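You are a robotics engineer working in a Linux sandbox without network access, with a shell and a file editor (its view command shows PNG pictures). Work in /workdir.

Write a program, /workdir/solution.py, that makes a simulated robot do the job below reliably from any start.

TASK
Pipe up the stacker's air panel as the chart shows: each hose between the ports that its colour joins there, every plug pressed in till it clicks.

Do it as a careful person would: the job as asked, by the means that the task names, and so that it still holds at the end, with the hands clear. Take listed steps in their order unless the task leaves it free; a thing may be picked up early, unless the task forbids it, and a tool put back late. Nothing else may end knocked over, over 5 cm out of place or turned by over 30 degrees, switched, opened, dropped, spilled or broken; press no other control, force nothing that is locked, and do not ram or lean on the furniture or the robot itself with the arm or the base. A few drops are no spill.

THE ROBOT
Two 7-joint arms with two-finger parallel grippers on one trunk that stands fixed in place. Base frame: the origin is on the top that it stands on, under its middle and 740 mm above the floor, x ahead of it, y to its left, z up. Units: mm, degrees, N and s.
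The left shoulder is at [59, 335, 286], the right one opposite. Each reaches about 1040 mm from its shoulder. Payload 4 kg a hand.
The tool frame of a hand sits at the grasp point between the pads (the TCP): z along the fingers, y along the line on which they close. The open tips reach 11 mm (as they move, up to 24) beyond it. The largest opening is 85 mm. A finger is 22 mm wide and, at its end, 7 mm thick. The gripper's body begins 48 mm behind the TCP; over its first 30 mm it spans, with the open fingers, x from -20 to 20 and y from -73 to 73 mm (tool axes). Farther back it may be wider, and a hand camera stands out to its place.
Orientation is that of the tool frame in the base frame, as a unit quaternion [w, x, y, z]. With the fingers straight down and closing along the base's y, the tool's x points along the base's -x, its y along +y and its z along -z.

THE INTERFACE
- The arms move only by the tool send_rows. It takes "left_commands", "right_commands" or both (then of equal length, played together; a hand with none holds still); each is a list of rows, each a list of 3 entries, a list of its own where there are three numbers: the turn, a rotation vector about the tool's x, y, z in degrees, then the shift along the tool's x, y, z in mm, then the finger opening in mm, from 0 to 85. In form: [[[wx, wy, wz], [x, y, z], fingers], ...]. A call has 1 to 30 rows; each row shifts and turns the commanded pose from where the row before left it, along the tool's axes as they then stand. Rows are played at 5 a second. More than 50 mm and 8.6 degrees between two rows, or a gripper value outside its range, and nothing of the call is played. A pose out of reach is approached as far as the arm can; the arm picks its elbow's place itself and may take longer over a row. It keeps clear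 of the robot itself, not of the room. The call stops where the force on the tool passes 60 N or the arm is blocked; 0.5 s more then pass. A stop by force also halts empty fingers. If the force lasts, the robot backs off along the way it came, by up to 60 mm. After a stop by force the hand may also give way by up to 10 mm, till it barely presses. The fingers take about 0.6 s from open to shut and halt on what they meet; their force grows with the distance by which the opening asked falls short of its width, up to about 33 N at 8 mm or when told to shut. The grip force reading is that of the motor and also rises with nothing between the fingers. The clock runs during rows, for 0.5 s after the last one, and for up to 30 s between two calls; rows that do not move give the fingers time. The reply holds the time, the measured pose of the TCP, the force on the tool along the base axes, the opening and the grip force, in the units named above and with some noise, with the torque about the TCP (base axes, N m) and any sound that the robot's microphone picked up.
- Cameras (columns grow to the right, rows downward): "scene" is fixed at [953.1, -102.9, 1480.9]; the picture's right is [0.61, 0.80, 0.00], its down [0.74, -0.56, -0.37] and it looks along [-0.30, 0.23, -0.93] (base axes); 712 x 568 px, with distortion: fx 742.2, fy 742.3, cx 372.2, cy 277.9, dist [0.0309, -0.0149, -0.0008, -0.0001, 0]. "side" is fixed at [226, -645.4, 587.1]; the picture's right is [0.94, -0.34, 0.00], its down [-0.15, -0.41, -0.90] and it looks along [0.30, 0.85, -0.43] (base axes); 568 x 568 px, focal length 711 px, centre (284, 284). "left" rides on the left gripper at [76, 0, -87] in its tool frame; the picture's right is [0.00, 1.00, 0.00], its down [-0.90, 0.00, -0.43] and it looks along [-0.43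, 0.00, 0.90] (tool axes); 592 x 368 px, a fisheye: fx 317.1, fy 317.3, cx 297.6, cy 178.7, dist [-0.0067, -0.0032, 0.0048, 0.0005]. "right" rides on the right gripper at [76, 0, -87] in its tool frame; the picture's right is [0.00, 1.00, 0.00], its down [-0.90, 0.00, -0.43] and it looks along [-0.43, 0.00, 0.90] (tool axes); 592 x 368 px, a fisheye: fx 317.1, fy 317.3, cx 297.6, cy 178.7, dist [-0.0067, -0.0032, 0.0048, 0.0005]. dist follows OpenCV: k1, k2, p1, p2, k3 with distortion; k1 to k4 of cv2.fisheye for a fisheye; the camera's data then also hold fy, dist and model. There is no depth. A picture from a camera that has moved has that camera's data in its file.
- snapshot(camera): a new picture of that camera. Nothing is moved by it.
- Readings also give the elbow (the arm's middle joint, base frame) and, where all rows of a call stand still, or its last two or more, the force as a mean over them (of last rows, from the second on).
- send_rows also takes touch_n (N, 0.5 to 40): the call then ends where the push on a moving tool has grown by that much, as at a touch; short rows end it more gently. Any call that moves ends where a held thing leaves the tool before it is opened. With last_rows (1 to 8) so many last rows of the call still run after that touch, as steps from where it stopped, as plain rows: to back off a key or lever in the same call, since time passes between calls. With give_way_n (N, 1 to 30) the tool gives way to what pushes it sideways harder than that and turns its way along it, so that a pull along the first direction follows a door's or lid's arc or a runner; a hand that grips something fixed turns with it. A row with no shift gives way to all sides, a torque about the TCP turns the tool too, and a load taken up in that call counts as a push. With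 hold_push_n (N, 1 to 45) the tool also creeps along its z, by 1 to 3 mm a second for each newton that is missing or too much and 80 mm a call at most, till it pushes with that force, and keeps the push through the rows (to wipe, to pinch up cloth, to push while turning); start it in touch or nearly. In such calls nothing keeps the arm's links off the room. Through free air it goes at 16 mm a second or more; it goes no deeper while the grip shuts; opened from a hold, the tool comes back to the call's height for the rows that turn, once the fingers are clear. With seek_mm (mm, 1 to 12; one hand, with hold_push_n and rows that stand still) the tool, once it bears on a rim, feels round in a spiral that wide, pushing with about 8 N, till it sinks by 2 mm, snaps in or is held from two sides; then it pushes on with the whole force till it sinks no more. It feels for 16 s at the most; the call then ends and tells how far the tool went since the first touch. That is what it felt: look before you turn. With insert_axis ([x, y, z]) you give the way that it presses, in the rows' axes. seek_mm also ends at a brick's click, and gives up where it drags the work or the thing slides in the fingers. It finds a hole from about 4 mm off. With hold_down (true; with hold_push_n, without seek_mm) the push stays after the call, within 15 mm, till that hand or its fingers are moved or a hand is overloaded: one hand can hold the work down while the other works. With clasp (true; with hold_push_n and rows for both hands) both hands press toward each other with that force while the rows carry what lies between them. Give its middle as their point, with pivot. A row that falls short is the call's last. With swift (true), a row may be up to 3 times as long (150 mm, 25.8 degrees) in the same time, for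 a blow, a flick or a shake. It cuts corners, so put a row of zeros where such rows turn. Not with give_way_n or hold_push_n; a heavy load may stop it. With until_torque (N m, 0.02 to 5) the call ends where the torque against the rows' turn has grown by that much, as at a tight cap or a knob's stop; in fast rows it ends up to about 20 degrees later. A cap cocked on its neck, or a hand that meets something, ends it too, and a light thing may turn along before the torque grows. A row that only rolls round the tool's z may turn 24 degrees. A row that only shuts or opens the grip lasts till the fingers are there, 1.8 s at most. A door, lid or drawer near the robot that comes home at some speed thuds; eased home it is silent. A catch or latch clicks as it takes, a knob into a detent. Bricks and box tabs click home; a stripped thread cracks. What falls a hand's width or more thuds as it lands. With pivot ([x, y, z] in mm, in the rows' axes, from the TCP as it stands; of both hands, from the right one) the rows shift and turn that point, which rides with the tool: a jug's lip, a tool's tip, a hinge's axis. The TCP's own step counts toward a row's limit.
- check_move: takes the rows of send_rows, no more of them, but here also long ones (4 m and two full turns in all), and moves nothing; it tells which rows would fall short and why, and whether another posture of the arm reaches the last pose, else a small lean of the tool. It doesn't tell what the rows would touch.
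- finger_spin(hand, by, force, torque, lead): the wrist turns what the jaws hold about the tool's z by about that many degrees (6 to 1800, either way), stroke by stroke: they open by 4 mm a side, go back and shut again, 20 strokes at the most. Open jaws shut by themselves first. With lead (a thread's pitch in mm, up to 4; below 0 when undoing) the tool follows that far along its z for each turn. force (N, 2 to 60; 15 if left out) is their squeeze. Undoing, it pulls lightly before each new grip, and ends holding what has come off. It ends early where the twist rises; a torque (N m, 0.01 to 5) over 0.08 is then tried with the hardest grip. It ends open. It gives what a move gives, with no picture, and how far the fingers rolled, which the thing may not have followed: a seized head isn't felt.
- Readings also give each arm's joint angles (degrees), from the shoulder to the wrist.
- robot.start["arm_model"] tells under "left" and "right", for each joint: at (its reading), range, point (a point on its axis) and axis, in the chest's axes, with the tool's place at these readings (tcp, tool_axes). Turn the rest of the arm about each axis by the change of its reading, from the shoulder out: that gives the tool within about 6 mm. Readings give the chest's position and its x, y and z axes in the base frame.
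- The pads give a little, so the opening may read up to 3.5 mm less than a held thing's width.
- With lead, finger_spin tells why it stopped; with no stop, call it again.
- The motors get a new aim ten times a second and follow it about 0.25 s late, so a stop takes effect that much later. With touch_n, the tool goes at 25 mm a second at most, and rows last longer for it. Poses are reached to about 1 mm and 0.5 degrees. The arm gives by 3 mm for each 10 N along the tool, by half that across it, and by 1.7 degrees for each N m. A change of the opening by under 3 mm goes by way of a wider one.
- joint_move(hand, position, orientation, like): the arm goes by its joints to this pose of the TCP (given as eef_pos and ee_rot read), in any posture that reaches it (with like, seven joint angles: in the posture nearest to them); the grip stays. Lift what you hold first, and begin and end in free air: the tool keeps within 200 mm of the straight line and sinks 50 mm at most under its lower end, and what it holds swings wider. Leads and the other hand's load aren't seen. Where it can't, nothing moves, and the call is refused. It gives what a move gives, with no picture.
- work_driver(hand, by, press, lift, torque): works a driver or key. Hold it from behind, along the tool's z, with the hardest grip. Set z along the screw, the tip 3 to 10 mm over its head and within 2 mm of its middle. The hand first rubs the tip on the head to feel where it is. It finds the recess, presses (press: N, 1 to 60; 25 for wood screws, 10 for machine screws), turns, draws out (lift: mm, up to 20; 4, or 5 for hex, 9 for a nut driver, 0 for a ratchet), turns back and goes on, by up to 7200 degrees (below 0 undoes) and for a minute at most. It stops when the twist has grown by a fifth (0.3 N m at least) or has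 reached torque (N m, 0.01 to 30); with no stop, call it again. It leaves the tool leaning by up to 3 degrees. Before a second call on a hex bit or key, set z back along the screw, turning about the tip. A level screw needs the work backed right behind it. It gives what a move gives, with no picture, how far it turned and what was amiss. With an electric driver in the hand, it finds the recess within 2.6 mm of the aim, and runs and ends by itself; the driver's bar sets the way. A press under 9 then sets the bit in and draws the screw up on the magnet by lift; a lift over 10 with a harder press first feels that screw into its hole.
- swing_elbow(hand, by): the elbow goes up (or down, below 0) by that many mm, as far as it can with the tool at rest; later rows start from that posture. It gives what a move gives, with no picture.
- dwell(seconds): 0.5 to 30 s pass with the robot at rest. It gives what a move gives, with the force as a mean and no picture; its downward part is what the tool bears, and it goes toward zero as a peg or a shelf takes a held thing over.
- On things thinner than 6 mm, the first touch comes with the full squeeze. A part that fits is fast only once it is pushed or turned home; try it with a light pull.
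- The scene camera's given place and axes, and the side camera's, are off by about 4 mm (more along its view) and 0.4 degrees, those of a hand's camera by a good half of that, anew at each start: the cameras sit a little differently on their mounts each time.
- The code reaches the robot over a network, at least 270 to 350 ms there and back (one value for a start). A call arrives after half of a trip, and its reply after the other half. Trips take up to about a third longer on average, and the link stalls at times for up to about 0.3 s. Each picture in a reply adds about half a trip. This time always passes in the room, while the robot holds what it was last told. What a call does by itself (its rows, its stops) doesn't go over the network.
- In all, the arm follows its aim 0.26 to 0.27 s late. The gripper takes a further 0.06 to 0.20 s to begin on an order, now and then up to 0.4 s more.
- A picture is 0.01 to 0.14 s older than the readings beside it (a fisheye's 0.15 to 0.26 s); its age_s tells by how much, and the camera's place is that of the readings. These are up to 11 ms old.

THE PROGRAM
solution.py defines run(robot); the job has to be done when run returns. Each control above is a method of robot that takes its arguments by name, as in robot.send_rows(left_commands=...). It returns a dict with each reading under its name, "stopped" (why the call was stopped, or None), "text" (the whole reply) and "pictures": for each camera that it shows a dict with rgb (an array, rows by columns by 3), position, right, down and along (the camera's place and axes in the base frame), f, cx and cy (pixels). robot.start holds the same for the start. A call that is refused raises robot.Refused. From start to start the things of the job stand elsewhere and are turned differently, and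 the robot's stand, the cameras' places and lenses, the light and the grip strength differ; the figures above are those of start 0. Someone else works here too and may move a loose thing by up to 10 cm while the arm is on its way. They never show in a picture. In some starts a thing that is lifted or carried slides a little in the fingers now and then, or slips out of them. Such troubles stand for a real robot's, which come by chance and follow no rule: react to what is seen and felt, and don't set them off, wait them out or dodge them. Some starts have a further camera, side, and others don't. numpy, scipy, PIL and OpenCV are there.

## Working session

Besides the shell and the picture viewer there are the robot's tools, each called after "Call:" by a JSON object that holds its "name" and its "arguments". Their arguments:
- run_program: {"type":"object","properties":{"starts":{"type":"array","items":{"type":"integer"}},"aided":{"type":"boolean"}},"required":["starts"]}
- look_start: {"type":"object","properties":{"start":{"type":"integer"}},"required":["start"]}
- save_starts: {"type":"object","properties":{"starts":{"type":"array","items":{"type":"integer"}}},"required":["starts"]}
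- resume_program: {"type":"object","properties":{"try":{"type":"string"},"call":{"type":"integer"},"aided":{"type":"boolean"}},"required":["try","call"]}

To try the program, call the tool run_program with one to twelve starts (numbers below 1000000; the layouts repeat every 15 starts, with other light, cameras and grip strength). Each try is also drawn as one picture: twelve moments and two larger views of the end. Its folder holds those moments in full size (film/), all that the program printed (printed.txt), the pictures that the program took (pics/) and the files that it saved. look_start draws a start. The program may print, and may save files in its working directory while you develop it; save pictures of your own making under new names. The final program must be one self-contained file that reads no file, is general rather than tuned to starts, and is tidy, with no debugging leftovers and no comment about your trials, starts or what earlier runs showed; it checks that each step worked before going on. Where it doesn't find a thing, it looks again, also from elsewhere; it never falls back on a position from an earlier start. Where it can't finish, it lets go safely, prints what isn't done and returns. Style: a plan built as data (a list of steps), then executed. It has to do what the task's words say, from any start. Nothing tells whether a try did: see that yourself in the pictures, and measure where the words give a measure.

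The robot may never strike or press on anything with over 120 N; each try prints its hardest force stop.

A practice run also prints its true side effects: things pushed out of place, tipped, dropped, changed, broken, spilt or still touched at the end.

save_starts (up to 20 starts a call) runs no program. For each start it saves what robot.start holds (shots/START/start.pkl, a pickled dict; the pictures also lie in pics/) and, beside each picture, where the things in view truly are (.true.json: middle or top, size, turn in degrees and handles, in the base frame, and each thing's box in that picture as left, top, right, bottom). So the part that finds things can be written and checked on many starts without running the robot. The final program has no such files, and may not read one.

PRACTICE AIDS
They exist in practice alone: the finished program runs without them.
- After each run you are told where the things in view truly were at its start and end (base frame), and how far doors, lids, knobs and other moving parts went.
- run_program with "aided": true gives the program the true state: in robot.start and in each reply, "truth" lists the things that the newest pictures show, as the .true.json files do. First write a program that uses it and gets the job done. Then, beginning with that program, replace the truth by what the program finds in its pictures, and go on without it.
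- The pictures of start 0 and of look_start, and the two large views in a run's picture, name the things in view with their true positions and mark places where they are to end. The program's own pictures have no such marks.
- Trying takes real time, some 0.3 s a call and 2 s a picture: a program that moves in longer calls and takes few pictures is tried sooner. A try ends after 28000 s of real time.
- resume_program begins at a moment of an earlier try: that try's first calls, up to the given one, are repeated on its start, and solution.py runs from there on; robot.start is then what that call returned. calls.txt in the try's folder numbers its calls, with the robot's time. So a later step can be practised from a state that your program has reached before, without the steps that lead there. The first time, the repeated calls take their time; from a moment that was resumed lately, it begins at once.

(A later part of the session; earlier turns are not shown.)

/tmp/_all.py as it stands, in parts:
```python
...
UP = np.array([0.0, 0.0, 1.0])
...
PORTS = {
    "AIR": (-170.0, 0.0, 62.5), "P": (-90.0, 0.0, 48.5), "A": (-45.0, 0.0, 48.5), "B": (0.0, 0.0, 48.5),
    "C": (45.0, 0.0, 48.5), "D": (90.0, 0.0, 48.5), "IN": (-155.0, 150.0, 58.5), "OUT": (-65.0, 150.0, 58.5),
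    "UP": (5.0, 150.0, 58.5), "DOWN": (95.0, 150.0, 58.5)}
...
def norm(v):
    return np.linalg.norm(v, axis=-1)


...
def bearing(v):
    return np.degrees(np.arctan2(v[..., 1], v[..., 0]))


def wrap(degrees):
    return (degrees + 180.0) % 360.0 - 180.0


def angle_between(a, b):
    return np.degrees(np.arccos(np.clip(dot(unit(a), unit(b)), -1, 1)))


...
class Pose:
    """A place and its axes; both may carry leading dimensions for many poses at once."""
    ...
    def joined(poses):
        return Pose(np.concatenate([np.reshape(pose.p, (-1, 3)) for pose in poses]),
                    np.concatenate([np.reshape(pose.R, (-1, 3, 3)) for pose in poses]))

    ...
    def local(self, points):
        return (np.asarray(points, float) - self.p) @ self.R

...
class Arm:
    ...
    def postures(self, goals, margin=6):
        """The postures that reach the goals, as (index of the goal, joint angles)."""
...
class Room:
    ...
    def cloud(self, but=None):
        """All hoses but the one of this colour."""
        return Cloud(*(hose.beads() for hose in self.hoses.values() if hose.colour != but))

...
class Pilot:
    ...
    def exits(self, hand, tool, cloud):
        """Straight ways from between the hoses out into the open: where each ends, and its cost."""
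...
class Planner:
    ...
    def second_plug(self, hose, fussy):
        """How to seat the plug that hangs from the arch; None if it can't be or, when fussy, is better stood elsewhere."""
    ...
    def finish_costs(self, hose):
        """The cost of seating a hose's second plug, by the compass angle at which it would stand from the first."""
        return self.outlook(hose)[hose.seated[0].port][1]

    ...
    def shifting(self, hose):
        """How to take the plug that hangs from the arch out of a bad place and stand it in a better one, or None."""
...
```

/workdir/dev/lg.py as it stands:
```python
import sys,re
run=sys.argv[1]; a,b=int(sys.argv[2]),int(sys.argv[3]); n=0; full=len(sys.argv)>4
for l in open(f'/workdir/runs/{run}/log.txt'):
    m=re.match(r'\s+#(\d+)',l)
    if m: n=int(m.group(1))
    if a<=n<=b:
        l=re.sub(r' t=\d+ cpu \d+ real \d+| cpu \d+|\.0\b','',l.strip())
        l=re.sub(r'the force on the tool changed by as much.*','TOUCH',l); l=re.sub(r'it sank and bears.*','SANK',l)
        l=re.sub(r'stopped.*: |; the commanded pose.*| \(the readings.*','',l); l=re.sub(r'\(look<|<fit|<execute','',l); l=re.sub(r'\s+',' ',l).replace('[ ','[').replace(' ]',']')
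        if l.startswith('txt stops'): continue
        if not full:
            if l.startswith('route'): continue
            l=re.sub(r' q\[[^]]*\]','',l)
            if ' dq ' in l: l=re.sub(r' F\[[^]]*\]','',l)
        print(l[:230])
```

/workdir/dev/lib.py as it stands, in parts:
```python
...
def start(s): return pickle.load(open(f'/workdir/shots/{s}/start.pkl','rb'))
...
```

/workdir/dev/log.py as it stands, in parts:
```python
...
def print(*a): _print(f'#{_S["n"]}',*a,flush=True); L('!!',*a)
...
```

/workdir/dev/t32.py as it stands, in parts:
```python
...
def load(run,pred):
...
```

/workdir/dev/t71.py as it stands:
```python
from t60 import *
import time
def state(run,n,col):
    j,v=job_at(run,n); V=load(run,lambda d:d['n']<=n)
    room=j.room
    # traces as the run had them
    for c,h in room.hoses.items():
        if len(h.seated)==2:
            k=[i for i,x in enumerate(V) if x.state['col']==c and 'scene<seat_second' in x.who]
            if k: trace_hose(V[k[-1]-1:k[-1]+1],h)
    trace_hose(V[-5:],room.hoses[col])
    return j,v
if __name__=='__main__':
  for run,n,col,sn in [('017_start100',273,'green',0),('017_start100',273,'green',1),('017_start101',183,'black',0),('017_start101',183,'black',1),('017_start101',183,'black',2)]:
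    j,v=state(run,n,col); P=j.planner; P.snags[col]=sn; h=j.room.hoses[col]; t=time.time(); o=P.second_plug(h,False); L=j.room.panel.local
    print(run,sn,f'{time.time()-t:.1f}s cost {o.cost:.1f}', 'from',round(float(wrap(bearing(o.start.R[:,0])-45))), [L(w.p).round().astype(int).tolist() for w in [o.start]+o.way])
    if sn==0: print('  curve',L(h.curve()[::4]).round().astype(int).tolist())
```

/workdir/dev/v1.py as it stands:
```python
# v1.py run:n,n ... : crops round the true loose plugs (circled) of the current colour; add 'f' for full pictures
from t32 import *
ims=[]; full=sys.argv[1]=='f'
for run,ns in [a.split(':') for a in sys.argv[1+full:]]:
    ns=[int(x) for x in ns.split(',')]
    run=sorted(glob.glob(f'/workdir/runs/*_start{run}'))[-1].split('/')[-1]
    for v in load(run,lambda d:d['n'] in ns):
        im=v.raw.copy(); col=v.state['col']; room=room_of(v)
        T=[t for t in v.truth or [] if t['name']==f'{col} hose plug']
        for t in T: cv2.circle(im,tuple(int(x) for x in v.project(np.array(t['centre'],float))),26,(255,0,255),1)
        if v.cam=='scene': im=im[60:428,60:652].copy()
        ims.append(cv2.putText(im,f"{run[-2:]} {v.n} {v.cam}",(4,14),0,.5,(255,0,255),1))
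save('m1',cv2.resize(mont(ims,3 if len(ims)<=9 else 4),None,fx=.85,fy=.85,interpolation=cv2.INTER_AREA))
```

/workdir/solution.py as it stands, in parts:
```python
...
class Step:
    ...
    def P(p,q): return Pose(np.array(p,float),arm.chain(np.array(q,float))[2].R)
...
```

Call:
{"name": "run_program", "arguments": {"starts": [131], "aided": true}}

```text
start 131: the program ran to its end; ended at 90 s after 18 calls; force stops 0; side effects: ap yellow hose a is still touched; picture: runs/021_start131/film.png
truly, at the start (base frame, mm): blue air hose middle [379.0, 30.0, 4.0]; blue hose plug middle [496.0, 43.0, 8.0], turned 108.0 degrees; blue hose plug middle [482.0, 89.0, 8.0], turned 108.0 degrees; green air hose middle [327.0, 54.0, 8.0]; green hose plug middle [416.0, 120.0, 10.0], turned -60.0 degrees; green hose plug middle [400.0, 143.0, 8.0], turned -34.0 degrees; yellow air hose middle [269.0, 177.0, 4.0]; yellow hose plug middle [339.0, 272.0, 8.0], turned 154.0 degrees; yellow hose plug middle [297.0, 293.0, 8.0], turned 156.0 degrees; red air hose middle [841.0, 650.0, 4.0]; red hose plug middle [837.0, 531.0, 8.0], turned 166.0 degrees; red hose plug middle [791.0, 543.0, 8.0], turned 167.0 degrees; black air hose middle [727.0, 713.0, 4.0]; black hose plug middle [652.0, 621.0, 8.0], turned 129.0 degrees; black hose plug middle [622.0, 658.0, 8.0], turned 129.0 degrees; hose chart middle [258.0, 553.0, 133.0], turned 46.0 degrees
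truly, at the end (base frame, mm): blue air hose middle [379.0, 30.0, 4.0]; blue hose plug middle [496.0, 43.0, 8.0], turned 108.0 degrees; blue hose plug middle [482.0, 89.0, 8.0], turned 108.0 degrees; green air hose middle [327.0, 54.0, 8.0]; green hose plug middle [416.0, 120.0, 10.0], turned -60.0 degrees; green hose plug middle [400.0, 143.0, 8.0], turned -34.0 degrees; yellow air hose middle [294.0, 309.0, 213.0]; yellow hose plug middle [406.0, 356.0, 287.0], turned 100.0 degrees; yellow hose plug middle [289.0, 371.0, 49.0], turned -156.0 degrees; red air hose middle [841.0, 650.0, 4.0]; red hose plug middle [837.0, 531.0, 8.0], turned 166.0 degrees; red hose plug middle [791.0, 543.0, 8.0], turned 167.0 degrees; black air hose middle [727.0, 713.0, 4.0]; black hose plug middle [652.0, 621.0, 8.0], turned 129.0 degrees; black hose plug middle [622.0, 658.0, 8.0], turned 129.0 degrees; hose chart middle [258.0, 553.0, 133.0], turned 46.0 degrees
10.2 [  79.3   52.6   14.   119.1   34.7   56.2 -162.1] 32.0 ['time: 10.2']
13.8 [  83.5   61.    29.3  125.6   30.9   36.2 -155.7] 15.8 ['time: 13.8', "left joints allow a turn about the tool's z of: [360.0, -80.0]"]
19.0 [  93.    13.    37.5  114.5   38.9   87.8 -131.6] 15.8 ['time: 19.0', "left joints allow a turn about the tool's z of: [310.0, -80.0]"]
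4 legs
22.3 [ 62.8  14.4  10.5 112.7  41.1  88.  -87. ] 15.8 ['time: 22.3']
25.6 [ 35.1  15.9 -13.4 110.6  42.7  87.9 -41. ] 15.8 ['time: 25.6']
28.9 [  6.5  16.9 -38.2 109.1  44.4  87.3   4.3] 15.8 ['time: 28.9']
32.1 [-23.9  19.  -65.9 106.9  46.9  88.1  48.9] 15.8 ['time: 32.1']
back
44.4 [  89.4   12.1   32.9  114.6   39.4   88.6 -132.5] 15.8 ['time: 44.4', 'the left upper arm leant on something, up to 55 N', 'hardest press of base, trunk or arm so far: 52 N']
2 legs
50.0 [ 34.8  15.8 -13.8 111.   42.9  87.6 -41.3] 15.8 ['time: 50.0', 'hardest press of base, trunk or arm so far: 52 N']
55.5 [-24.4  18.5 -65.8 107.1  46.6  87.5  49.5] 15.8 ['time: 55.5', 'hardest press of base, trunk or arm so far: 52 N']
back 2
61.1 [ 34.7  15.9 -14.  110.8  42.9  87.9 -41.3] 15.8 ['time: 61.1', 'hardest press of base, trunk or arm so far: 52 N']
66.7 [  89.    12.7   32.4  114.4   39.3   88.9 -132.7] 15.8 ['time: 66.7', 'hardest press of base, trunk or arm so far: 52 N']
.75
75.0 [  6.5  16.9 -38.2 109.1  44.5  87.3   4.6] 15.8 ['time: 75.0', 'hardest press of base, trunk or arm so far: 52 N']
back
83.4 [  89.7   12.5   33.7  114.4   39.2   88.5 -132.2] 15.8 ['time: 83.4', 'hardest press of base, trunk or arm so far: 52 N']
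no q7
89.5 [-22.1  17.1 -62.2 107.4  45.8  86.1 -58.6] 15.8 ['time: 89.5', 'hardest press of base, trunk or arm so far: 52 N']
```

```bash
cd /workdir/dev; export OMP_NUM_THREADS=1 OPENBLAS_NUM_THREADS=1; python3 lg.py 018_start116 300 420 | grep -v "r rows 0\|^in-hand\| dq \|^txt\|^miss" | cut -c1-170; python3 v1.py 116:323,325,326,331,361,376,377,384,405
```

```text
#300 look left partner<g) true [([590, 322, 280], -162, 1), ([515, 294, 174], -162, 11)]
partner [513.5 293.7 175.4] ax[16 4 -99] m0.83 v1 az -160 true rel [-74.9 -27.8 -108.] az -160
turn True A from -140 bend -85 finish 2.8
#301 l rows 1 p[594.4 305.1 297.9] F[-0.1 0.1 -0.5] w15.9
#304 look left partner<g) true [([590, 322, 429], 178, 1), ([510, 321, 319], 178, 11)]
partner [511. 315.4 326.9] ax[14 -1 -99] m0.62 v1 az -175 true rel [-79.3 -0.7 -113.] az -180
#306 look left partner<g) true [([590, 322, 429], 178, 1), ([510, 321, 319], 178, 11)]
partner [511.2 315.1 327.2] ax[14 -1 -99] m0.58 v1 az -175 true rel [-79.3 -0.7 -113.] az -180
turn True A from -145 bend -80 finish 2.8
#307 l rows 1 p[588. 304.4 447.4] F[0.2 0. -0.8] w15.9
#310 look left partner<g) true [([590, 322, 430], 173, 1), ([510, 321, 319], 178, 11)]
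partner [508.7 319.7 321.5] ax[17 -1 -98] m0.89 v1 az -178 true rel [-79.9 -1. -113.] az -179
#312 look left partner<g) true [([590, 322, 430], 173, 1), ([510, 321, 319], 178, 11)]
partner [508.6 319.8 321.4] ax[18 -1 -98] m0.88 v1 az -178 true rel [-79.9 -1. -113.] az -179
turn False A from -145 bend -78 finish 3.9
#313 l rows 29 p[586.7 306.2 100.9] F[0.7 -0.3 -0.9] w15.9
#314 look left partner<g) true [([590, 324, 83], 173, 1), ([510, 325, 32], 174, 6)]
partner [510.5 322.5 36.] ax[7 -1 -100] m0.96 v1 az -180 true rel [-79.7 1.9 -53.] az 179
turn False A from -145 bend -80 finish 3
seat tool z [586.8 304.9 77.3]
#315 l rows 2 touch=8 p[587.4 304.9 93.5] F[1.2 0.2 -1.1] w15.9
#316 l rows 7 touch=5 p[587.1 305.7 83.6] F[0.3 -0.2 -3.7] w15.9 TOUCH
#317 l rows 4 hold_=16 p[587.3 305.7 80.5] F[-2.9 -0.8 11.5] w15.9
#318 l rows 4 hold_=22 p[587.3 305.4 75.2] F[-4.4 -0.6 17.5] w15.9 snap
#319 l rows 4 hold_=2 p[587.1 305.6 75.1] F[1. 0.4 3.5] w15.9
#320 l rows 1 p[585.2 304.7 72.7] F[0.3 -0.1 0.7] w31.8
#321 l rows 7 touch=7 p[577.3 256.4 122.5] F[-0.6 0.8 -0.4] w31.8
#322 look left press_in<seat_first) true [([590, 323, 59], 174, 0), ([529, 311, 32], 176, 10)]
refresh [527.6 313.7 33.5] ax[2 29 -96] m0.57 v1 err[-1.4 3.1 0.1] tilt 17/10
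#323 l rows 7 touch=7 p[568. 206.1 172.1] F[0.4 -0.2 -0.6] w31.8
#325 look left look_at<look_anew) true [([590, 323, 59], 174, 0), ([529, 311, 32], 176, 10)]
refresh [528.3 311.1 34.3] ax[10 -16 -98] m0.92 v2 err[-0.5 -0.2 0.8] tilt 11/10
#326 look scene (scene<follow<locate) true [([590, 323, 59], 174, 0), ([529, 311, 32], 176, 10)]
second_plug green left cost 90.2 tilt 65 plug [-96. 35.9 34.3] x-from 151 -> OUT from 90 bend None top 235 0deg
#331 l rows 14 touch=8 p[479.5 313.2 115.8] F[-0.5 -0.3 0.7] w31.8
#332 look left refresh<g) true [([590, 323, 59], 174, 0), ([529, 311, 32], 176, 10)]
refresh [528.5 310.8 34.5] ax[10 -16 -98] m0.94 v3 err[-0.3 -0.4 1.1] tilt 11/10
#333 l rows 7 touch=12 p[506.5 311.2 70.] F[0.3 -0.3 0.] w31.8
#334 l rows 6 touch=6 p[515.6 311. 53.5] F[0. 1.3 1.6] w31.8 TOUCH
#335 l rows 1 p[514.3 311. 53.] F[-0.3 -0.4 0.5] w0.2
!! fit the green hose: the fingers closed to 0 mm, not on the green plug
#336 l rows 1 p[515.1 310.8 53.2] F[-0.5 -0. 0.2] w31.8
#337 l rows 23 touch=7 p[491.6 312.2 166.3] F[1.3 -0.5 -4.] w31.3 TOUCH
#338 l rows 9 touch=10 p[508.2 314.2 81.1] F[0. 0.8 0.5] w31.9
#339 l rows 19 touch=7 p[462.2 314.2 153.6] F[2. -0.7 -3.5] w31.5 TOUCH
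#340 l rows 9 touch=10 p[499.5 313.5 77.5] F[-0.2 0.7 0.2] w32
#341 l rows 23 touch=7 p[508.2 311.5 173.1] F[1. -0.7 -4.] w31.5 TOUCH
#342 l rows 10 touch=10 p[511.1 313.6 83.] F[-0.4 0.7 -0.1] w32
#343 l rows 23 touch=7 p[536.5 309.6 181.7] F[-0.4 -0.7 -4.8] w31.4 TOUCH
#344 l rows 10 touch=10 p[519.6 311.9 84.9] F[-0.3 0.1 0.2] w32
== fit green 2
#345 look left refresh<g) true [([590, 323, 59], 174, 0), ([517, 309, 31], 162, 18)]
refresh [516. 309.1 34.7] ax[-3 -29 -96] m0.67 v1 err[-1.1 -0.3 2.2] tilt 17/18
#346 l rows 19 touch=7 p[477.9 314.4 160.9] F[1.5 -0.9 -3.5] w31.7 TOUCH
#347 l rows 7 touch=10 p[508. 313.9 104.6] F[-0.3 -0.3 0.2] w32
#348 l rows 19 touch=7 p[497.3 312.4 168.7] F[0.3 0.6 -3.2] w31.8 TOUCH
#349 l rows 7 touch=10 p[513.7 314.3 106.3] F[-0.8 -0.1 1.] w31.9
#350 l rows 21 touch=7 p[515.5 312. 175.7] F[-0.1 -0.1 -3.5] w31.7 TOUCH
#351 l rows 7 touch=10 p[518.5 314.5 107.5] F[-1.4 -0.4 2.] w32.1
#352 l rows 21 touch=7 p[535.6 310.7 181.] F[-0.9 -0.5 -5.] w31.4 TOUCH
#353 l rows 8 touch=10 p[521.6 312.7 108.6] F[-0.3 0.3 0.6] w31.7
#357 look left look_at<look_anew) true [([590, 322, 59], 174, 0), ([538, 317, 32], 179, 10)]
refresh [536.3 314.3 36.5] ax[14 21 -97] m0.53 v1 err[-1.5 -2.4 3.] tilt 15/10
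#359 look left look_at<look_anew) true [([590, 322, 59], 174, 0), ([538, 317, 32], 179, 10)]
refresh [536.8 320.3 37.5] ax[22 17 -96] m0.71 v2 err[-0.9 3.6 4.1] tilt 16/10
#361 look left look_at<look_anew) true [([590, 322, 59], 174, 0), ([538, 317, 32], 179, 10)]
refresh [536.7 317.1 34.1] ax[16 -9 -98] m0.82 v3 err[-1. 0. 0.7] tilt 11/10
#362 look scene (scene<follow<locate) true [([590, 322, 59], 174, 0), ([538, 317, 32], 179, 10)]
second_plug None
shifting green left cost 10 tilt 35 plug [-85.8 34.3 34.1] x-from -165 grip [15.6 0. -31.5] back 18 top [-20. 4.6 20.9] -> [-96.6 51.7 31.] dir 100
#365 look left refresh<g) true [([590, 322, 59], 174, 0), ([538, 317, 32], 179, 10)]
refresh [536.6 317.1 34.3] ax[15 -9 -98] m0.67 v3 err[-1.1 -0.1 0.8] tilt 10/10
#366 l rows 7 touch=12 p[512.4 291.9 76.7] F[0.8 -0.4 -0.1] w31.7
#367 l rows 6 touch=6 p[524.7 307.3 65.3] F[-0.1 0.4 0.4] w31.7
#368 l rows 1 p[524.8 306.6 64.9] F[0.2 -0.1 0.3] w15.3
#369 l rows 20 touch=9 p[508.4 309.3 87.3] F[0. 0.1 -0.4] w15.3
#370 l rows 7 touch=5 p[508.7 308.6 65.5] F[-0.6 -0.7 0.6] w15.3 TOUCH
#371 l rows 1 p[508.7 308.8 65.5] F[0. -0.2 0.] w32.1
#372 l rows 7 touch=7 p[476.1 261.7 106.4] F[-0.2 0.6 0.4] w32.1
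#373 look left refresh<g) true [([590, 322, 59], 174, 0), ([518, 322, 32], 174, 3)]
refresh [506.8 307.4 39.] ax[35 43 -83] m0.66 v1 err[-10.7 -13.9 5.7] tilt 34/3
#376 look left look_at<look_anew) true [([590, 322, 59], 174, 0), ([518, 322, 32], 174, 3)]
refresh [517. 321.4 34.2] ax[1 -7 -100] m1.13 v2 err[-1. -0.7 0.7] tilt 4/3
#377 look scene (scene<follow<locate) true [([590, 322, 59], 174, 0), ([518, 322, 32], 174, 3)]
second_plug green left cost 20.5 tilt 55 plug [-96.7 51.2 34.2] x-from -150 -> OUT from 90 bend None top 235 0deg
#382 l rows 18 touch=8 p[512.4 310.4 126.8] F[0.3 -0.3 0.8] w31.6
#383 look left refresh<g) true [([590, 322, 59], 174, 1), ([521, 363, 19], -61, 71)]
refresh
#384 l rows 7 touch=12 p[513.4 310.5 72.2] F[-0.7 -0.1 0.] w32
#385 l rows 6 touch=6 p[514.5 309.3 63.6] F[-0.8 0.5 1.5] w32 TOUCH
#386 l rows 2 touch=12 p[513.1 310.6 72.5] F[0.2 0.3 0.3] w22.9
#387 l rows 6 touch=10 p[512.6 310.6 53.] F[-1.1 1.7 2.7] w22.1
#388 l rows 1 p[513. 309. 52.1] F[-0.4 0.2 1.7] w0
!! fit the green hose: the fingers closed to 0 mm, not on the green plug
#389 l rows 1 p[513. 309. 52.2] F[0. 0. 0.4] w32.2
#390 l rows 7 touch=7 p[502. 275.1 112.7] F[0.5 0.2 -0.1] w32.2
== fit green 2
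#391 look left refresh<g) true [([590, 322, 59], 174, 1), ([555, 410, 21], -16, 62)]
refresh
#392 l rows 7 touch=7 p[491.4 239.2 171.1] F[0.1 0.3 -0.5] w32.2
#394 look left look_at<look_anew) true [([590, 322, 59], 174, 1), ([566, 434, 20], -20, 68)]
refresh
#398 look left look_at<look_anew) true [([590, 322, 59], 174, 1), ([566, 434, 20], -20, 68)]
refresh [567.2 431.4 17.7] ax[-33 84 42] m0.74 v1 err[0.7 -1.4 -1.7] tilt 65/68
#401 look left look_at<look_anew) true [([590, 322, 59], 174, 1), ([566, 434, 20], -20, 68)]
refresh [566. 431.2 20.5] ax[4 91 -41] m1.11 v2 err[0.1 -1.4 -0.1] tilt 66/68
#402 look scene (scene<follow<locate) true [([590, 322, 59], 174, 1), ([566, 434, 20], -20, 68)]
#404 look left look_at<look_anew) true [([590, 322, 59], 174, 1), ([566, 434, 20], -20, 68)]
#406 look left look_at<look_anew) true [([590, 322, 59], 174, 1), ([566, 434, 20], -20, 68)]
second_plug None
shifting green left cost 38.4 tilt 55 plug [15.7 94.2 20.5] x-from 106 grip [12.5 0. -121.6] back 105 top [-59.8 -118.9 13.7] -> [-96.6 51.7 31.] dir 155
#410 look left refresh<g) true [([590, 322, 59], 174, 1), ([566, 434, 20], -20, 68)]
refresh [565.6 431.4 20.7] ax[3 92 -40] m1.12 v3 err[-0.3 -1.2 0.1] tilt 66/68
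#411 l rows 9 touch=12 p[549.1 314.4 93.8] F[-0.4 0.8 0.5] w32.2
#412 l rows 6 touch=6 p[557.1 329.9 81.8] F[0.3 0.3 0.3] w32.2
#413 l rows 1 p[557.4 329.6 82.] F[-0.1 -0.1 0.2] w5.4
#414 l rows 30 touch=9 p[539.3 306.8 173.3] F[1.4 -1. -4.5] w5.4 TOUCH
!! fit the green hose: carrying the green plug failed: TOUCH
#415 l rows 13 p[556.7 331.3 107.4] F[0.1 -0.5 -0.4] w5.4
#416 l rows 7 touch=5 p[557.2 329.1 82.5] F[1.1 0.1 0.4] w5.4
#417 l rows 1 p[556.9 329. 82.3] F[-0.2 -0.2 -0.2] w32.3
#418 l rows 13 touch=7 p[506.5 250.1 172.5] F[-0.5 -0.5 -0.6] w32.3
== fit green 2
#419 look left refresh<g) true [([590, 323, 59], 178, 1), ([562, 419, 20], -43, 67)]
refresh
#420 l rows 21 touch=7 p[536.2 295.9 376.8] F[0.5 -1. -0.2] w32.3
```

View /workdir/dev/m1.png

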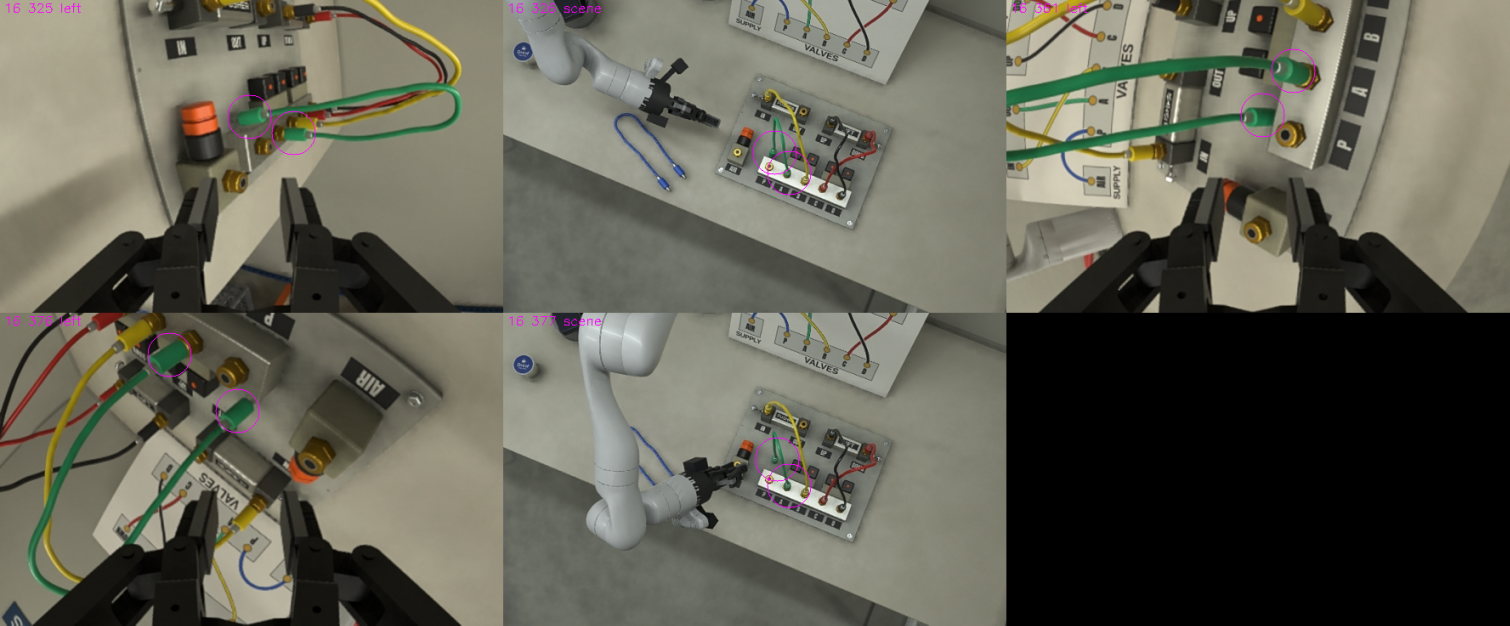

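```bash
cd /workdir/dev; sed -n '1,/^class Cloud/p' src/30_room.py
```

```text
# ---------------------------------------------------------------- hoses, and what must not be hit

@dataclass(eq=False)
class Plug:
    """A plug by the middle of its sleeve and its axis toward the nipple."""
    colour: str
    middle: np.ndarray
    axis: np.ndarray
    match: float = 0.0      # how well it explains the pictures, about 1 at best
    port: str = None        # where it is seated
    tugged: bool = False    # whether a pull may have unlatched it there
    views: list = ()        # the hand pictures that it was measured in, the newest last
    misfit: float = 0.0     # of its edges in these
    agreed: bool = False    # whether each of them bears it out
    flat: bool = False      # whether it was measured as lying flat

    def at(self, along):
        return self.middle + np.multiply.outer(along, self.axis)

    @property
    def root(self):
        """Where the hose leaves it."""
        return self.at(-ROOT_LENGTH)

    @property
    def lying(self):
        return abs(self.axis[2]) < 0.6

    def frames(self, rolls):
        """Poses with z toward the nipple: x is up at roll 0 if it lies, or at that compass angle if it stands."""
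        R = frame(self.axis, UP if self.lying else [1, 0, 0]) @ spin(UP, -np.asarray(rolls, float))
        return Pose(np.broadcast_to(self.middle, R.shape[:-1]), R)


GUESSED = 0.5       # the match of a plug that is only expected to be somewhere
CLEAR_MATCH = 0.62  # and that of one that isn't in doubt


def apart(plugs, gap=14.0):
    """These plugs without those that are about where an earlier one is."""
    kept = []
    for plug in plugs:
        if all(norm(plug.middle - other.middle) > gap for other in kept):
            kept.append(plug)
    return kept


def evenly(points, count=HOSE_POINTS):
    """So many points at even steps along the line through these."""
    along = np.append(0, np.cumsum(norm(np.diff(points, axis=0))))
    return np.stack([np.interp(np.linspace(0, along[-1], count), along, values) for values in points.T], -1)


def usual_curve(a, b):
    """Points along a hose from plug a to plug b, as it lies or stands if nothing is in its way."""
    t = np.linspace(0, 1, HOSE_POINTS)[:, None]
    near, far = 3 * t * (1 - t) ** 2, 3 * t * t * (1 - t)
    chord, rise = ((1 - t) ** 3 + near) * a.root + (far + t ** 3) * b.root, -near * a.axis - far * b.axis
    handle = 200.0
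    for _ in range(4):
        handle = np.clip(handle + (HOSE_LENGTH - norm(np.diff(chord + handle * rise, axis=0)).sum()) / 1.4, 20, 300)
    curve = evenly(np.maximum(chord + handle * rise, [-np.inf, -np.inf, HOSE_RADIUS]))
    if a.port and not b.port:
        span = (b.middle - a.middle) * [1, 1, 0]
        arch = a.middle + evenly(HALF_ARCH) @ [unit(span), UP]
        off = b.root - arch[-1]
        arch += t ** 2 * off * [1, 1, 0] + off[2] * (ramp(t, 0.05, 0.5) * UP - 0.9 * np.sin(np.pi * t) ** 2 * unit(span))
        curve += ramp(norm(span), 170, 110) * ramp(-b.axis[2], 0.2, 0.6) * ramp(t, 1, 0.85) * (arch - curve)
    return curve


def hang(frames, bend):
    """Points along a hose that hangs free from a plug in these frames, down to the other plug's nipple."""
    tail = -frames.R[..., 2]
    tilt = (angle_between(tail, UP) / 90).clip(0, 1.25)[..., None, None]
    toward = unit((tail + 0.16 * frames.R @ heading(-bend)) * [1, 1, 0])
    return frames.p[..., None, :] + (HANGS[0] + tilt * (HANGS[1] - HANGS[0])) @ np.stack([toward, UP + 0 * toward], -2)


@dataclass
class Hose:
    colour: str
    plugs: list = field(default_factory=list)
    ports: list = ()         # those that it is to join
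    path: np.ndarray = None  # along which it was last seen to run
    under: list = ()         # the colours of the hoses that lie on it, each with the place

    @classmethod
    def laid(cls, colour, place, side):
        """As it lies by itself with a plug in this frame, turning to this side."""
        middles = place.points([(0, 0, 0), (0, (1 - 2 * side) * HAIRPIN_WIDTH, 0)])
        return cls(colour, [Plug(colour, middle, place.R[:, 2], GUESSED) for middle in middles])

    @property
    def seated(self):
        return [plug for plug in self.plugs if plug.port]

    @property
    def loose(self):
        return [plug for plug in self.plugs if not plug.port]

    @property
    def fitted(self):
        return sum(not plug.tugged for plug in self.seated) == 2

    @property
    def traced(self):
        """The path from its first plug, moved along with the plugs; None if these have moved too far from it."""
        shares = np.linspace(1, 0, HOSE_POINTS)[:, None] ** 3
        for path in () if self.path is None or not self.loose + self.seated[1:] else (self.path, self.path[::-1]):
            moves = [plug.root - end for plug, end in zip(self.plugs, path[[0, -1]])]
            if norm(np.array(moves)).max() < 16:
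                return path + sum(move * share for move, share in zip(moves, [shares, shares[::-1]]))
        return None

    def curve(self, start=None):
        """Points along it from this plug or its first; only up from its port if it has one and the other plug is unknown."""
        curve = self.traced
        if curve is None and len(self.plugs) == 2:
            curve = usual_curve(*self.plugs)
        elif curve is None:
            curve = self.seated[0].at(-np.arange(22, 180, 8)) if self.seated else np.zeros((0, 3))
        return curve[::-1] if start in self.plugs[1:] else curve

    def side(self, plug):
        """1 if the hose turns right as it leaves this lying plug, seen from the nipple and from above; else 0."""
        _, y, z = plug.frames(0).local(self.curve(plug)).T
        return int(y[:-1] @ z[1:] < y[1:] @ z[:-1])

    def straightened(self, plug, back):
        """Where a plug would be if the hose ran straight to it from that far behind its middle."""
        curve = self.curve(plug)
        if back < ROOT_LENGTH or len(curve) < HOSE_POINTS:
            return plug
        i = round((back - ROOT_LENGTH) / HOSE_LENGTH * HOSE_POINTS)
        axis = unit((curve[i - 2] - curve[i + 2]) * [1, 1, curve[i - 2:i + 3, 2].max() > 16])
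        return Plug(self.colour, curve[i - 1:i + 2].mean(0) + back * axis, axis, plug.match)

    def beads(self, but=None, back=0):
        """Rows of (x, y, z, stiffness, berth) that outline it, leaving out one plug and the hose round a place that far behind it.

        The berth is the room to leave round a hose that is plugged in, and below zero for other beads.
        """
        curve = self.curve(but)
        stiffness, kept, rows = np.ones(len(curve)), np.ones(len(curve), bool), []
        berth = np.full(len(curve), -1.0 if not self.seated else 0.0 if but else 20.0 if len(self.plugs) == 2 else 90.0)
        for plug in self.plugs:
            away = norm(curve - plug.middle)
            if plug is but:
                kept &= ROOT_LENGTH + np.arange(len(curve)) * HOSE_LENGTH / HOSE_POINTS > 60 + back
                continue
            firm = 8.0 if plug.port else 3.0
            along, angle = grid([-19, -10, -3, 4, 11], np.arange(0, 360, 60))
            ring = (heading(angle) * np.where(along < -SLEEVE_HALF, 2, 5)[:, None]) @ plug.frames(0).R.T
            rows.append(np.hstack([plug.at(along) + ring, np.tile([firm, -1.0], (len(ring), 1))]))
            stiffness = np.maximum(stiffness, firm * ramp(away, 75, 20))
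            berth *= 0.3 + 0.7 * ramp(away, 40, 150)
            if self.seated and not but and plug.views and plug.match < CLEAR_MATCH:
                rows.append(Hose(self.colour, self.seated).beads())
        return np.concatenate(rows + [np.column_stack([curve, stiffness, berth])[kept], np.zeros((0, 5))])


class Cloud:
```

```bash
cd /workdir/dev; export OMP_NUM_THREADS=1 OPENBLAS_NUM_THREADS=1; cat > t82.py <<'EOF'
from t71 import *
for a in sys.argv[1:]:
    run,n,col=a.split(':'); n=int(n); run=sorted(glob.glob(f'/workdir/runs/018_start{run}'))[-1].split('/')[-1]
    j,v=state(run,n,col); P=j.planner; h=j.room.hoses[col]; t=time.time(); o=P.second_plug(h,False); L=j.room.panel.local
    tool=o.start*o.grip; q=j.rig.arms[o.hand].postures(Pose.joined([tool]))[1]
    print(run,n,f'{time.time()-t:.1f}s cost {o.cost:.1f} finishmin {P.finish_costs(h).min():.1f}', 'from',round(float(wrap(bearing(o.start.R[:,0])-45))),'tilt',round(90-angle_between(o.grip.R[:,2],UP)),'to',round(float(wrap(bearing(o.end.R[:,0])-45))))
    print('  exits',[(round(float(c),1),round(norm(e.p-tool.p))) for e,c in j.pilot.exits(o.hand,tool,j.room.cloud())])
    print('  stands',o.stands[1].reshape(5,-1).min(1).round(1), o.stands[0][o.stands[1].argmin()].round())
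    m=P.shifting(h); print('  shift',m and (round(m.cost,1),L(m.end.p).round()))
EOF
python3 t82.py 116:326:green 116:377:green 125:276:green 131:381:green 110:296:green 110:198:yellow 125:204:yellow; python3 lg.py 018_start125 200 213 | grep -v "r rows 0\|^in-hand\|^txt\|^miss" | cut -c1-170;  python3 lg.py 018_start110 198 203 | grep -v "r rows 0\|^in-hand\|^txt\|^miss" | cut -c1-170
```

```text
018_start116 326 5.6s cost 72.3 finishmin 3.3 from -105 tilt 45 to 60
  exits [(0.7, 90), (1.2, 70), (3.4, 210), (10.2, 250), (40.4, 250)]
  stands [16.8 16.9 19.4 22.9 37.2] [ 13.  57. -19.  61.  33.  95.  26.]
  shift (np.float64(11.1), array([-97.,  52.,  31.]))
018_start116 377 4.5s cost 21.2 finishmin 3.3 from -150 tilt 55 to 90
  exits [(0.7, 90), (1.2, 70), (3.6, 230), (14.9, 250), (58.0, 250)]
  stands [10.9 11.1 12.5 18.2 39.8] [-111.  -62. -101.  103.  144.  -55.  -61.]
  shift (np.float64(5.4), array([-97.,  52.,  31.]))
018_start125 276 5.0s cost 58.0 finishmin 3.5 from -90 tilt 65 to 90
  exits [(6.3, 190), (2.6, 90), (11.4, 230), (18.2, 250), (32.6, 250)]
  stands [ 8.   5.5 10.9 14.3 21.1] [  41.   67.   69.   59.  135.  -92. -123.]
  shift (np.float64(11.3), array([-96.,  52.,  31.]))
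018_start131 381 11.8s cost 44.5 finishmin 2.9 from -165 tilt 65 to 45
  exits [(0.7, 90), (1.2, 70), (3.5, 230), (7.2, 250), (32.0, 250)]
  stands [ 4.5  4.8  5.9  7.8 20.2] [18. 47. -2. 75. 29. 61. 87.]
  shift (np.float64(18.2), array([-97., -52.,  31.]))
018_start110 296 3.3s cost 24.8 finishmin 3.1 from 165 tilt 55 to 75
  exits [(1.0, 130), (1.4, 90), (3.9, 210), (14.8, 250), (50.2, 250)]
  stands [ 9.7  4.2 11.1  9.4 26.6] [ 81.  54.  77. 136.  82. -28.  34.]
  shift (np.float64(10.1), array([-97.,  51.,  31.]))
018_start110 198 1.0s cost 2.5 finishmin 1.2 from -150 tilt 55 to -135
  exits [(0.5, 70), (1.2, 70), (3.0, 190), (7.5, 250), (37.5, 250)]
  stands [ 0.5  0.8  1.8  4.  19. ] [29. 42. -3. 98. 39. 62. 51.]
  shift (np.float64(5.2), array([-103.,   99.,   31.]))
018_start125 204 1.1s cost 2.8 finishmin 1.2 from -150 tilt 55 to -150
  exits [(0.5, 70), (1.2, 70), (2.5, 110), (6.2, 250), (35.0, 250)]
  stands [ 0.5  0.8  1.5  3.3 17.8] [ 16.  45. -23.  98.  53.  70.  38.]
  shift (np.float64(4.7), array([-104.,   98.,   31.]))
#200 r rows 7 touch=7 p[424.8 256.3 138.8] F[0.1 -0.3 -0.1] w32.6
#201 look right press_in<seat_first) true [([442, 316, 69], -13, 2), ([515, 318, 32], -10, 3)]
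refresh [518. 319.2 32.4] ax[-3 4 -100] m0.91 v1 err[3. 1.3 -1.1] tilt 3/3
#202 r dq 3 p[518.2 243.6 129.3] w32.6
#203 look right look_at<look_anew) true [([442, 316, 69], -13, 2), ([515, 318, 32], -10, 3)]
refresh [516.7 317.4 33.9] ax[-4 3 -100] m1.12 v2 err[1.6 -0.5 0.4] tilt 3/3
#204 look scene (scene<follow<locate) true [([442, 316, 69], -13, 2), ([515, 318, 32], -10, 3)]
second_plug yellow left cost 2.8 tilt 55 plug [-99.9 99. 33.9] x-from -150 -> B from -150 bend None top 115 0deg
#205 r dq 1 p[659.6 -203.4 259.8] w32.6
#206 r dq 2 p[449.5 -511.3 400.7] w32.6
#207 l dq 1 p[514.4 304.1 300.6] w31.3
#208 l rows 18 touch=8 p[514.9 306. 125.] F[0.3 -1.4 0.] w31.3
#209 look left refresh<g) true [([441, 315, 69], -13, 1), ([509, 316, 30], -11, 28)]
refresh
#210 l rows 7 touch=12 p[513.8 304.8 70.8] F[-0.1 0.2 1.3] w31.3
#211 l rows 6 touch=6 p[513.9 303.7 50.7] F[0.7 -0.7 0.5] w31.3
#212 l rows 1 p[513.8 303.7 50.8] F[-0. -0.4 0.5] w0
!! fit the yellow hose: the fingers closed to 0 mm, not on the yellow plug
#213 l rows 1 p[514. 303.6 50.8] F[0.6 -0.3 0.1] w32
#198 look scene (scene<follow<locate) true [([442, 316, 69], -16, 1), ([510, 310, 32], -13, 5)]
second_plug yellow left cost 2.5 tilt 55 plug [-110.7 100.4 33.] x-from -150 -> B from -135 bend None top 115 0deg
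#199 r dq 1 p[655.7 -206.5 256.2] w32.6
#200 r dq 1 p[448.7 -511.5 400.3] w32.6
#201 l dq 1 p[505.5 300.3 299.8] w31.7
#202 l rows 18 touch=8 p[506.7 300.1 125.] F[0.2 0.3 0.4] w31.7
#203 look left refresh<g) true [([441, 315, 69], -17, 1), ([492, 309, 28], -23, 37)]
refresh [493.4 310.1 30.6] ax[-47 36 -80] m0.74 v1 err[0.7 1.6 1.4] tilt 36/37
!! fit the yellow hose: the yellow plug isn't where it was
== fit yellow 2
refresh [493.4 310. 30.7] ax[-47 36 -80] m0.74 v1 err[0.6 1.6 1.5] tilt 36/37
```

```bash
cd /workdir/dev; cat > t83.py <<'EOF'
import re,glob,numpy as np
from collections import Counter
C=Counter()
for f in sorted(glob.glob('/workdir/runs/01[5-8]_*/log.txt')):
    L=open(f).read().split('\n'); 
    for i,l in enumerate(L):
        m=re.match(r'(second_plug|shifting|first_plug|staging) (\w+) (\w+) cost ([\d.]+) tilt (-?\d+)',l)
        if not m: continue
        ps=[]; res=None; far=False
        for k in L[i+1:i+60]:
            if re.match(r'(second_plug|shifting|first_plug|staging) ',k): break
            if k.startswith('!!'): res=k.split(': ')[1][:32]; break
            x=re.search(r'(dq|rows) (\d+) (touch=\d+)? *p\[(.*?)\].* w([\d.]+)',k)
            if x:
                ps.append((x[1],x[3],np.array(x[4].split(),float)))
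                if 1<float(x[5])<18: res='ok'; break
        if not res: continue
        t=[n for n,p in enumerate(ps) if p[1] in('touch=8','touch=12')]
        if not t or t[0]==0: continue
        d=ps[t[0]-1][2]-ps[t[0]][2]; el=np.degrees(np.arcsin(d[2]/np.linalg.norm(d)))
        kind='UP' if el>85 else 'steep' if el>abs(int(m[5]))+8 and m[1] in('second_plug','shifting') else 'back'
        C[m[1],kind,res=='ok']+=1
        if res!='ok' and m[1] in('second_plug',): print(f.split('/')[-2],m[1],m[2],m[4],m[5],kind,round(el),res)
for k in sorted(C): print(k,C[k])
EOF
python3 t83.py
```

```text
015_start67 second_plug black 41.2 55 back 22 the fingers met something on the
015_start70 second_plug yellow 2.8 55 steep 80 the yellow plug isn't where it w
015_start71 second_plug green 68.5 45 steep 82 the green plug isn't where it wa
015_start72 second_plug green 23.1 55 UP 90 the fingers closed to 0 mm, not 
016_start75 second_plug black 91.7 55 back 57 the fingers met something on the
016_start75 second_plug red 183.3 35 steep 77 the fingers closed to 0 mm, not 
016_start75 second_plug red 184.8 35 steep 58 the fingers closed to 0 mm, not 
016_start85 second_plug green 41.7 75 back 64 the fingers met something on the
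016_start85 second_plug green 45.7 75 back 36 the fingers met something on the
016_start86 second_plug green 26.8 55 back 54 the fingers closed to 0 mm, not 
016_start87 second_plug yellow 2.6 55 UP 89 the fingers closed to 0 mm, not 
017_start100 second_plug green 37.9 75 back 41 the fingers closed to 0 mm, not 
017_start100 second_plug green 75.5 65 back 54 the fingers met something on the
017_start101 second_plug black 35.0 55 back 19 the fingers met something on the
017_start101 second_plug black 45.5 75 back 34 the fingers met something on the
017_start101 second_plug green 28.9 45 UP 90 the fingers closed to 0 mm, not 
017_start95 second_plug yellow 2.5 55 UP 90 the fingers closed to 0 mm, not 
017_start97 second_plug red 6.6 55 back 30 the fingers met something on the
018_start109 second_plug black 20.4 65 back 26 the fingers closed to 0 mm, not 
018_start110 second_plug yellow 2.5 55 UP 90 the yellow plug isn't where it w
018_start111 second_plug red 6.9 55 back 21 the fingers met something on the
018_start112 second_plug yellow 2.6 55 UP 90 the yellow plug isn't where it w
018_start113 second_plug yellow 68.7 55 back 21 the fingers met something on the
018_start113 second_plug yellow 76.3 55 back 21 the fingers met something on the
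018_start113 second_plug yellow 336.8 75 back 31 the hand met something on its wa
018_start116 second_plug green 90.2 65 back 60 the fingers closed to 0 mm, not 
018_start116 second_plug green 20.5 55 UP 90 the fingers closed to 0 mm, not 
018_start116 second_plug green 19.8 45 back 41 the fingers met something on the
018_start125 second_plug yellow 2.8 55 UP 89 the fingers closed to 0 mm, not 
018_start125 second_plug green 69.9 75 back 53 the fingers met something on the
018_start125 second_plug green 21.5 65 UP 90 the fingers met something on the
('first_plug', 'UP', False) 2
('first_plug', 'UP', True) 31
('first_plug', 'back', False) 29
('first_plug', 'back', True) 236
('second_plug', 'UP', False) 9
('second_plug', 'UP', True) 8
('second_plug', 'back', False) 18
('second_plug', 'back', True) 207
('second_plug', 'steep', False) 4
('second_plug', 'steep', True) 30
('shifting', 'UP', False) 2
('shifting', 'UP', True) 2
('shifting', 'back', False) 9
('shifting', 'back', True) 11
('shifting', 'steep', False) 7
('shifting', 'steep', True) 9
('staging', 'UP', False) 1
('staging', 'UP', True) 6
('staging', 'back', False) 18
('staging', 'back', True) 124
```

```bash
cd /workdir/dev; export OMP_NUM_THREADS=1 OPENBLAS_NUM_THREADS=1; cat > t84.py <<'EOF'
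from t32 import *
for f in sorted(sum([glob.glob(f'/workdir/runs/{r}/log.pkl') for r in sys.argv[1:]],[])):
    H={}; D=[]
    with open(f,'rb') as g:
        while True:
            try: d=pickle.load(g)
            except Exception: break
            D.append((d['n'],d['truth'],d['state']))
    P=Pose(*D[-1][2]['panel'])
    for n,T,s in D:
        for t in T or []:
            if 'plug' not in t['name']: continue
            p=P.local(np.array(t['centre'],float))
            for k,v in PORTS.items():
                dz=round(p[2]-v[2]-10.5)
                if norm(p[:2]-v[:2])<5 and dz<8:
                    h=H.setdefault(k,[])
                    if not h or h[-1][1]!=dz: h.append((n,dz))
    print(f.split('/')[-2],{k:h for k,h in H.items() if max(x[1] for x in h)>=1})
EOF
python3 t84.py '018_*' '017_*' | sed 's/, /,/g' | cut -c1-500; python3 lg.py 018_start131 55 82 | grep -v "r rows 0\|^txt\|^miss" | cut -c1-170
```

```text
017_start103 {'D': [(185,1)]}
017_start104 {'DOWN': [(278,1)]}
017_start90 {'A': [(278,1)]}
017_start92 {}
017_start93 {}
017_start96 {'B': [(274,1)]}
017_start97 {'UP': [(194,1)],'OUT': [(315,1)]}
017_start98 {'A': [(230,1)]}
018_start105 {'C': [(157,1)],'OUT': [(229,1)],'P': [(317,1)]}
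018_start106 {'IN': [(229,1)],'AIR': [(274,1)]}
018_start109 {'AIR': [(392,1)]}
018_start110 {'B': [(230,1)],'P': [(389,1)],'AIR': [(407,1)]}
018_start111 {'DOWN': [(142,1)],'A': [(277,1)],'OUT': [(307,1)]}
018_start112 {'B': [(222,1)],'P': [(334,1)]}
018_start113 {'DOWN': [(168,1)],'AIR': [(490,0),(548,1),(559,2),(596,1),(602,2)]}
018_start115 {'C': [(138,1)],'P': [(343,1)]}
018_start116 {'IN': [(203,1),(345,2)]}
018_start117 {'B': [(228,1)],'A': [(254,1)]}
018_start125 {'P': [(399,1)]}
018_start131 {'B': [(298,1)]}
#55 l rows 7 touch=5 p[667.9 422.9 87.6] F[-2.1 0.2 -0.4] w15.8 TOUCH
#56 l rows 4 hold_=16 seek_=5 p[670. 421.9 80.1] F[-2.4 -0. 7.2] w15.8 [[0, -0.7, -8.5]] SANK
#57 l rows 4 hold_=22 p[671.5 421.8 78.7] F[-6. -1.1 15.8] w15.8
#58 l rows 4 hold_=28 p[672.2 421.3 74.5] F[-3.7 -1.2 22.9] w15.8
#59 l rows 4 hold_=2 p[671.1 421.3 75.1] F[4.8 -0.2 4.7] w15.8
grip higher
#60 l rows 1 p[671.1 421.3 75.1] F[-0.1 -0.3 -0.1] w22.9
#61 l rows 3 touch=8 p[665.2 424.7 80.2] F[-0.8 -0.2 -0.1] w22.9
#62 l rows 1 p[664.3 424.2 79.6] F[-0.6 0.4 -0.1] w15.6
#63 l rows 4 hold_=16 p[666.9 423.7 78.7] F[-5.1 -0. 12.1] w15.6
#64 l rows 4 hold_=22 p[668.1 423.6 77.3] F[-5.8 -1.4 20.1] w15.6
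#65 l rows 4 hold_=28 p[667.3 422.9 72.1] F[-4.6 -1.4 23.8] w16.2
#66 l rows 4 hold_=2 p[665. 423.3 72.6] F[2.1 0.3 5.3] w16.2
#67 l rows 10 p[661.6 423.8 96.8] F[0.9 0.4 -1.] w16.2
#68 look left <lambda><g) true [([684, 418, 87], 80, 3), ([713, 483, 23], 78, 12)]
in-hand err (n,y,a) [0.2 -0.5 -7.9] tilt believed 0 true 3
seat tool z [659.5 425.5 77.6]
#69 l rows 2 touch=8 p[660.1 425.5 93.9] F[0.3 0.1 -0.4] w16.2
#70 l rows 7 touch=5 p[659.3 426.4 81.5] F[0.5 -1.1 2.3] w16.2
#71 l rows 4 hold_=16 p[660.4 426.5 80.6] F[-1.1 -0.8 13.1] w16.2
#72 l rows 4 hold_=22 p[663.2 426.2 79.4] F[0.5 -1.3 18.8] w15.7
#73 l rows 4 hold_=28 p[667.2 423.4 75.] F[4.6 -2.8 22.1] w15.9
#74 l rows 4 hold_=2 p[662.2 424.7 76.5] F[4.4 -1.5 7.9] w15.9
grip higher
#75 l rows 1 p[661.8 425.2 78.3] F[-0. -0.1 -0.] w22.6
#76 l rows 3 touch=8 p[662.5 424.3 79.8] F[0.3 0.3 -0.4] w22.6
#77 l rows 1 p[662.6 424.3 80.] F[0.1 -0.1 -0.2] w0
#78 l rows 4 hold_=2 p[662.7 424.2 76.] F[0.3 0.1 0.2] w0
#79 l rows 1 p[662.8 424.3 76.3] F[-0.1 0. 0.] w32
#80 l rows 7 touch=7 p[616.4 437.1 127.8] F[-0.5 -0.3 -0.8] w32
!! fit the black hose: the black plug isn't in D
== fit black 1
#81 look left refresh<g) true [([743, 463, 11], 85, 92), ([736, 482, 8], 99, 90)]
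refresh [741.7 483.3 8.] ax[-99 -16 0] m0.79 v1f err[4.2 1. -0.] tilt 90/90 | [753.6 463.2 7.9] ax[-100 10 1] m0.71 v1f err[9.1 0.4 -3.1] tilt 89/92
#82 look scene (scene<follow<locate) true [([743, 463, 11], 85, 92), ([736, 482, 8], 99, 90)]
first_plug None
staging black left cost 19 tilt -30 plug [168.5 -15.8 7.9] x-from -51 grip [18.9 0. 0.2] back 0 top [0. 0. 320.4] -> [-213.5 -100.1 8.] dir 180
```

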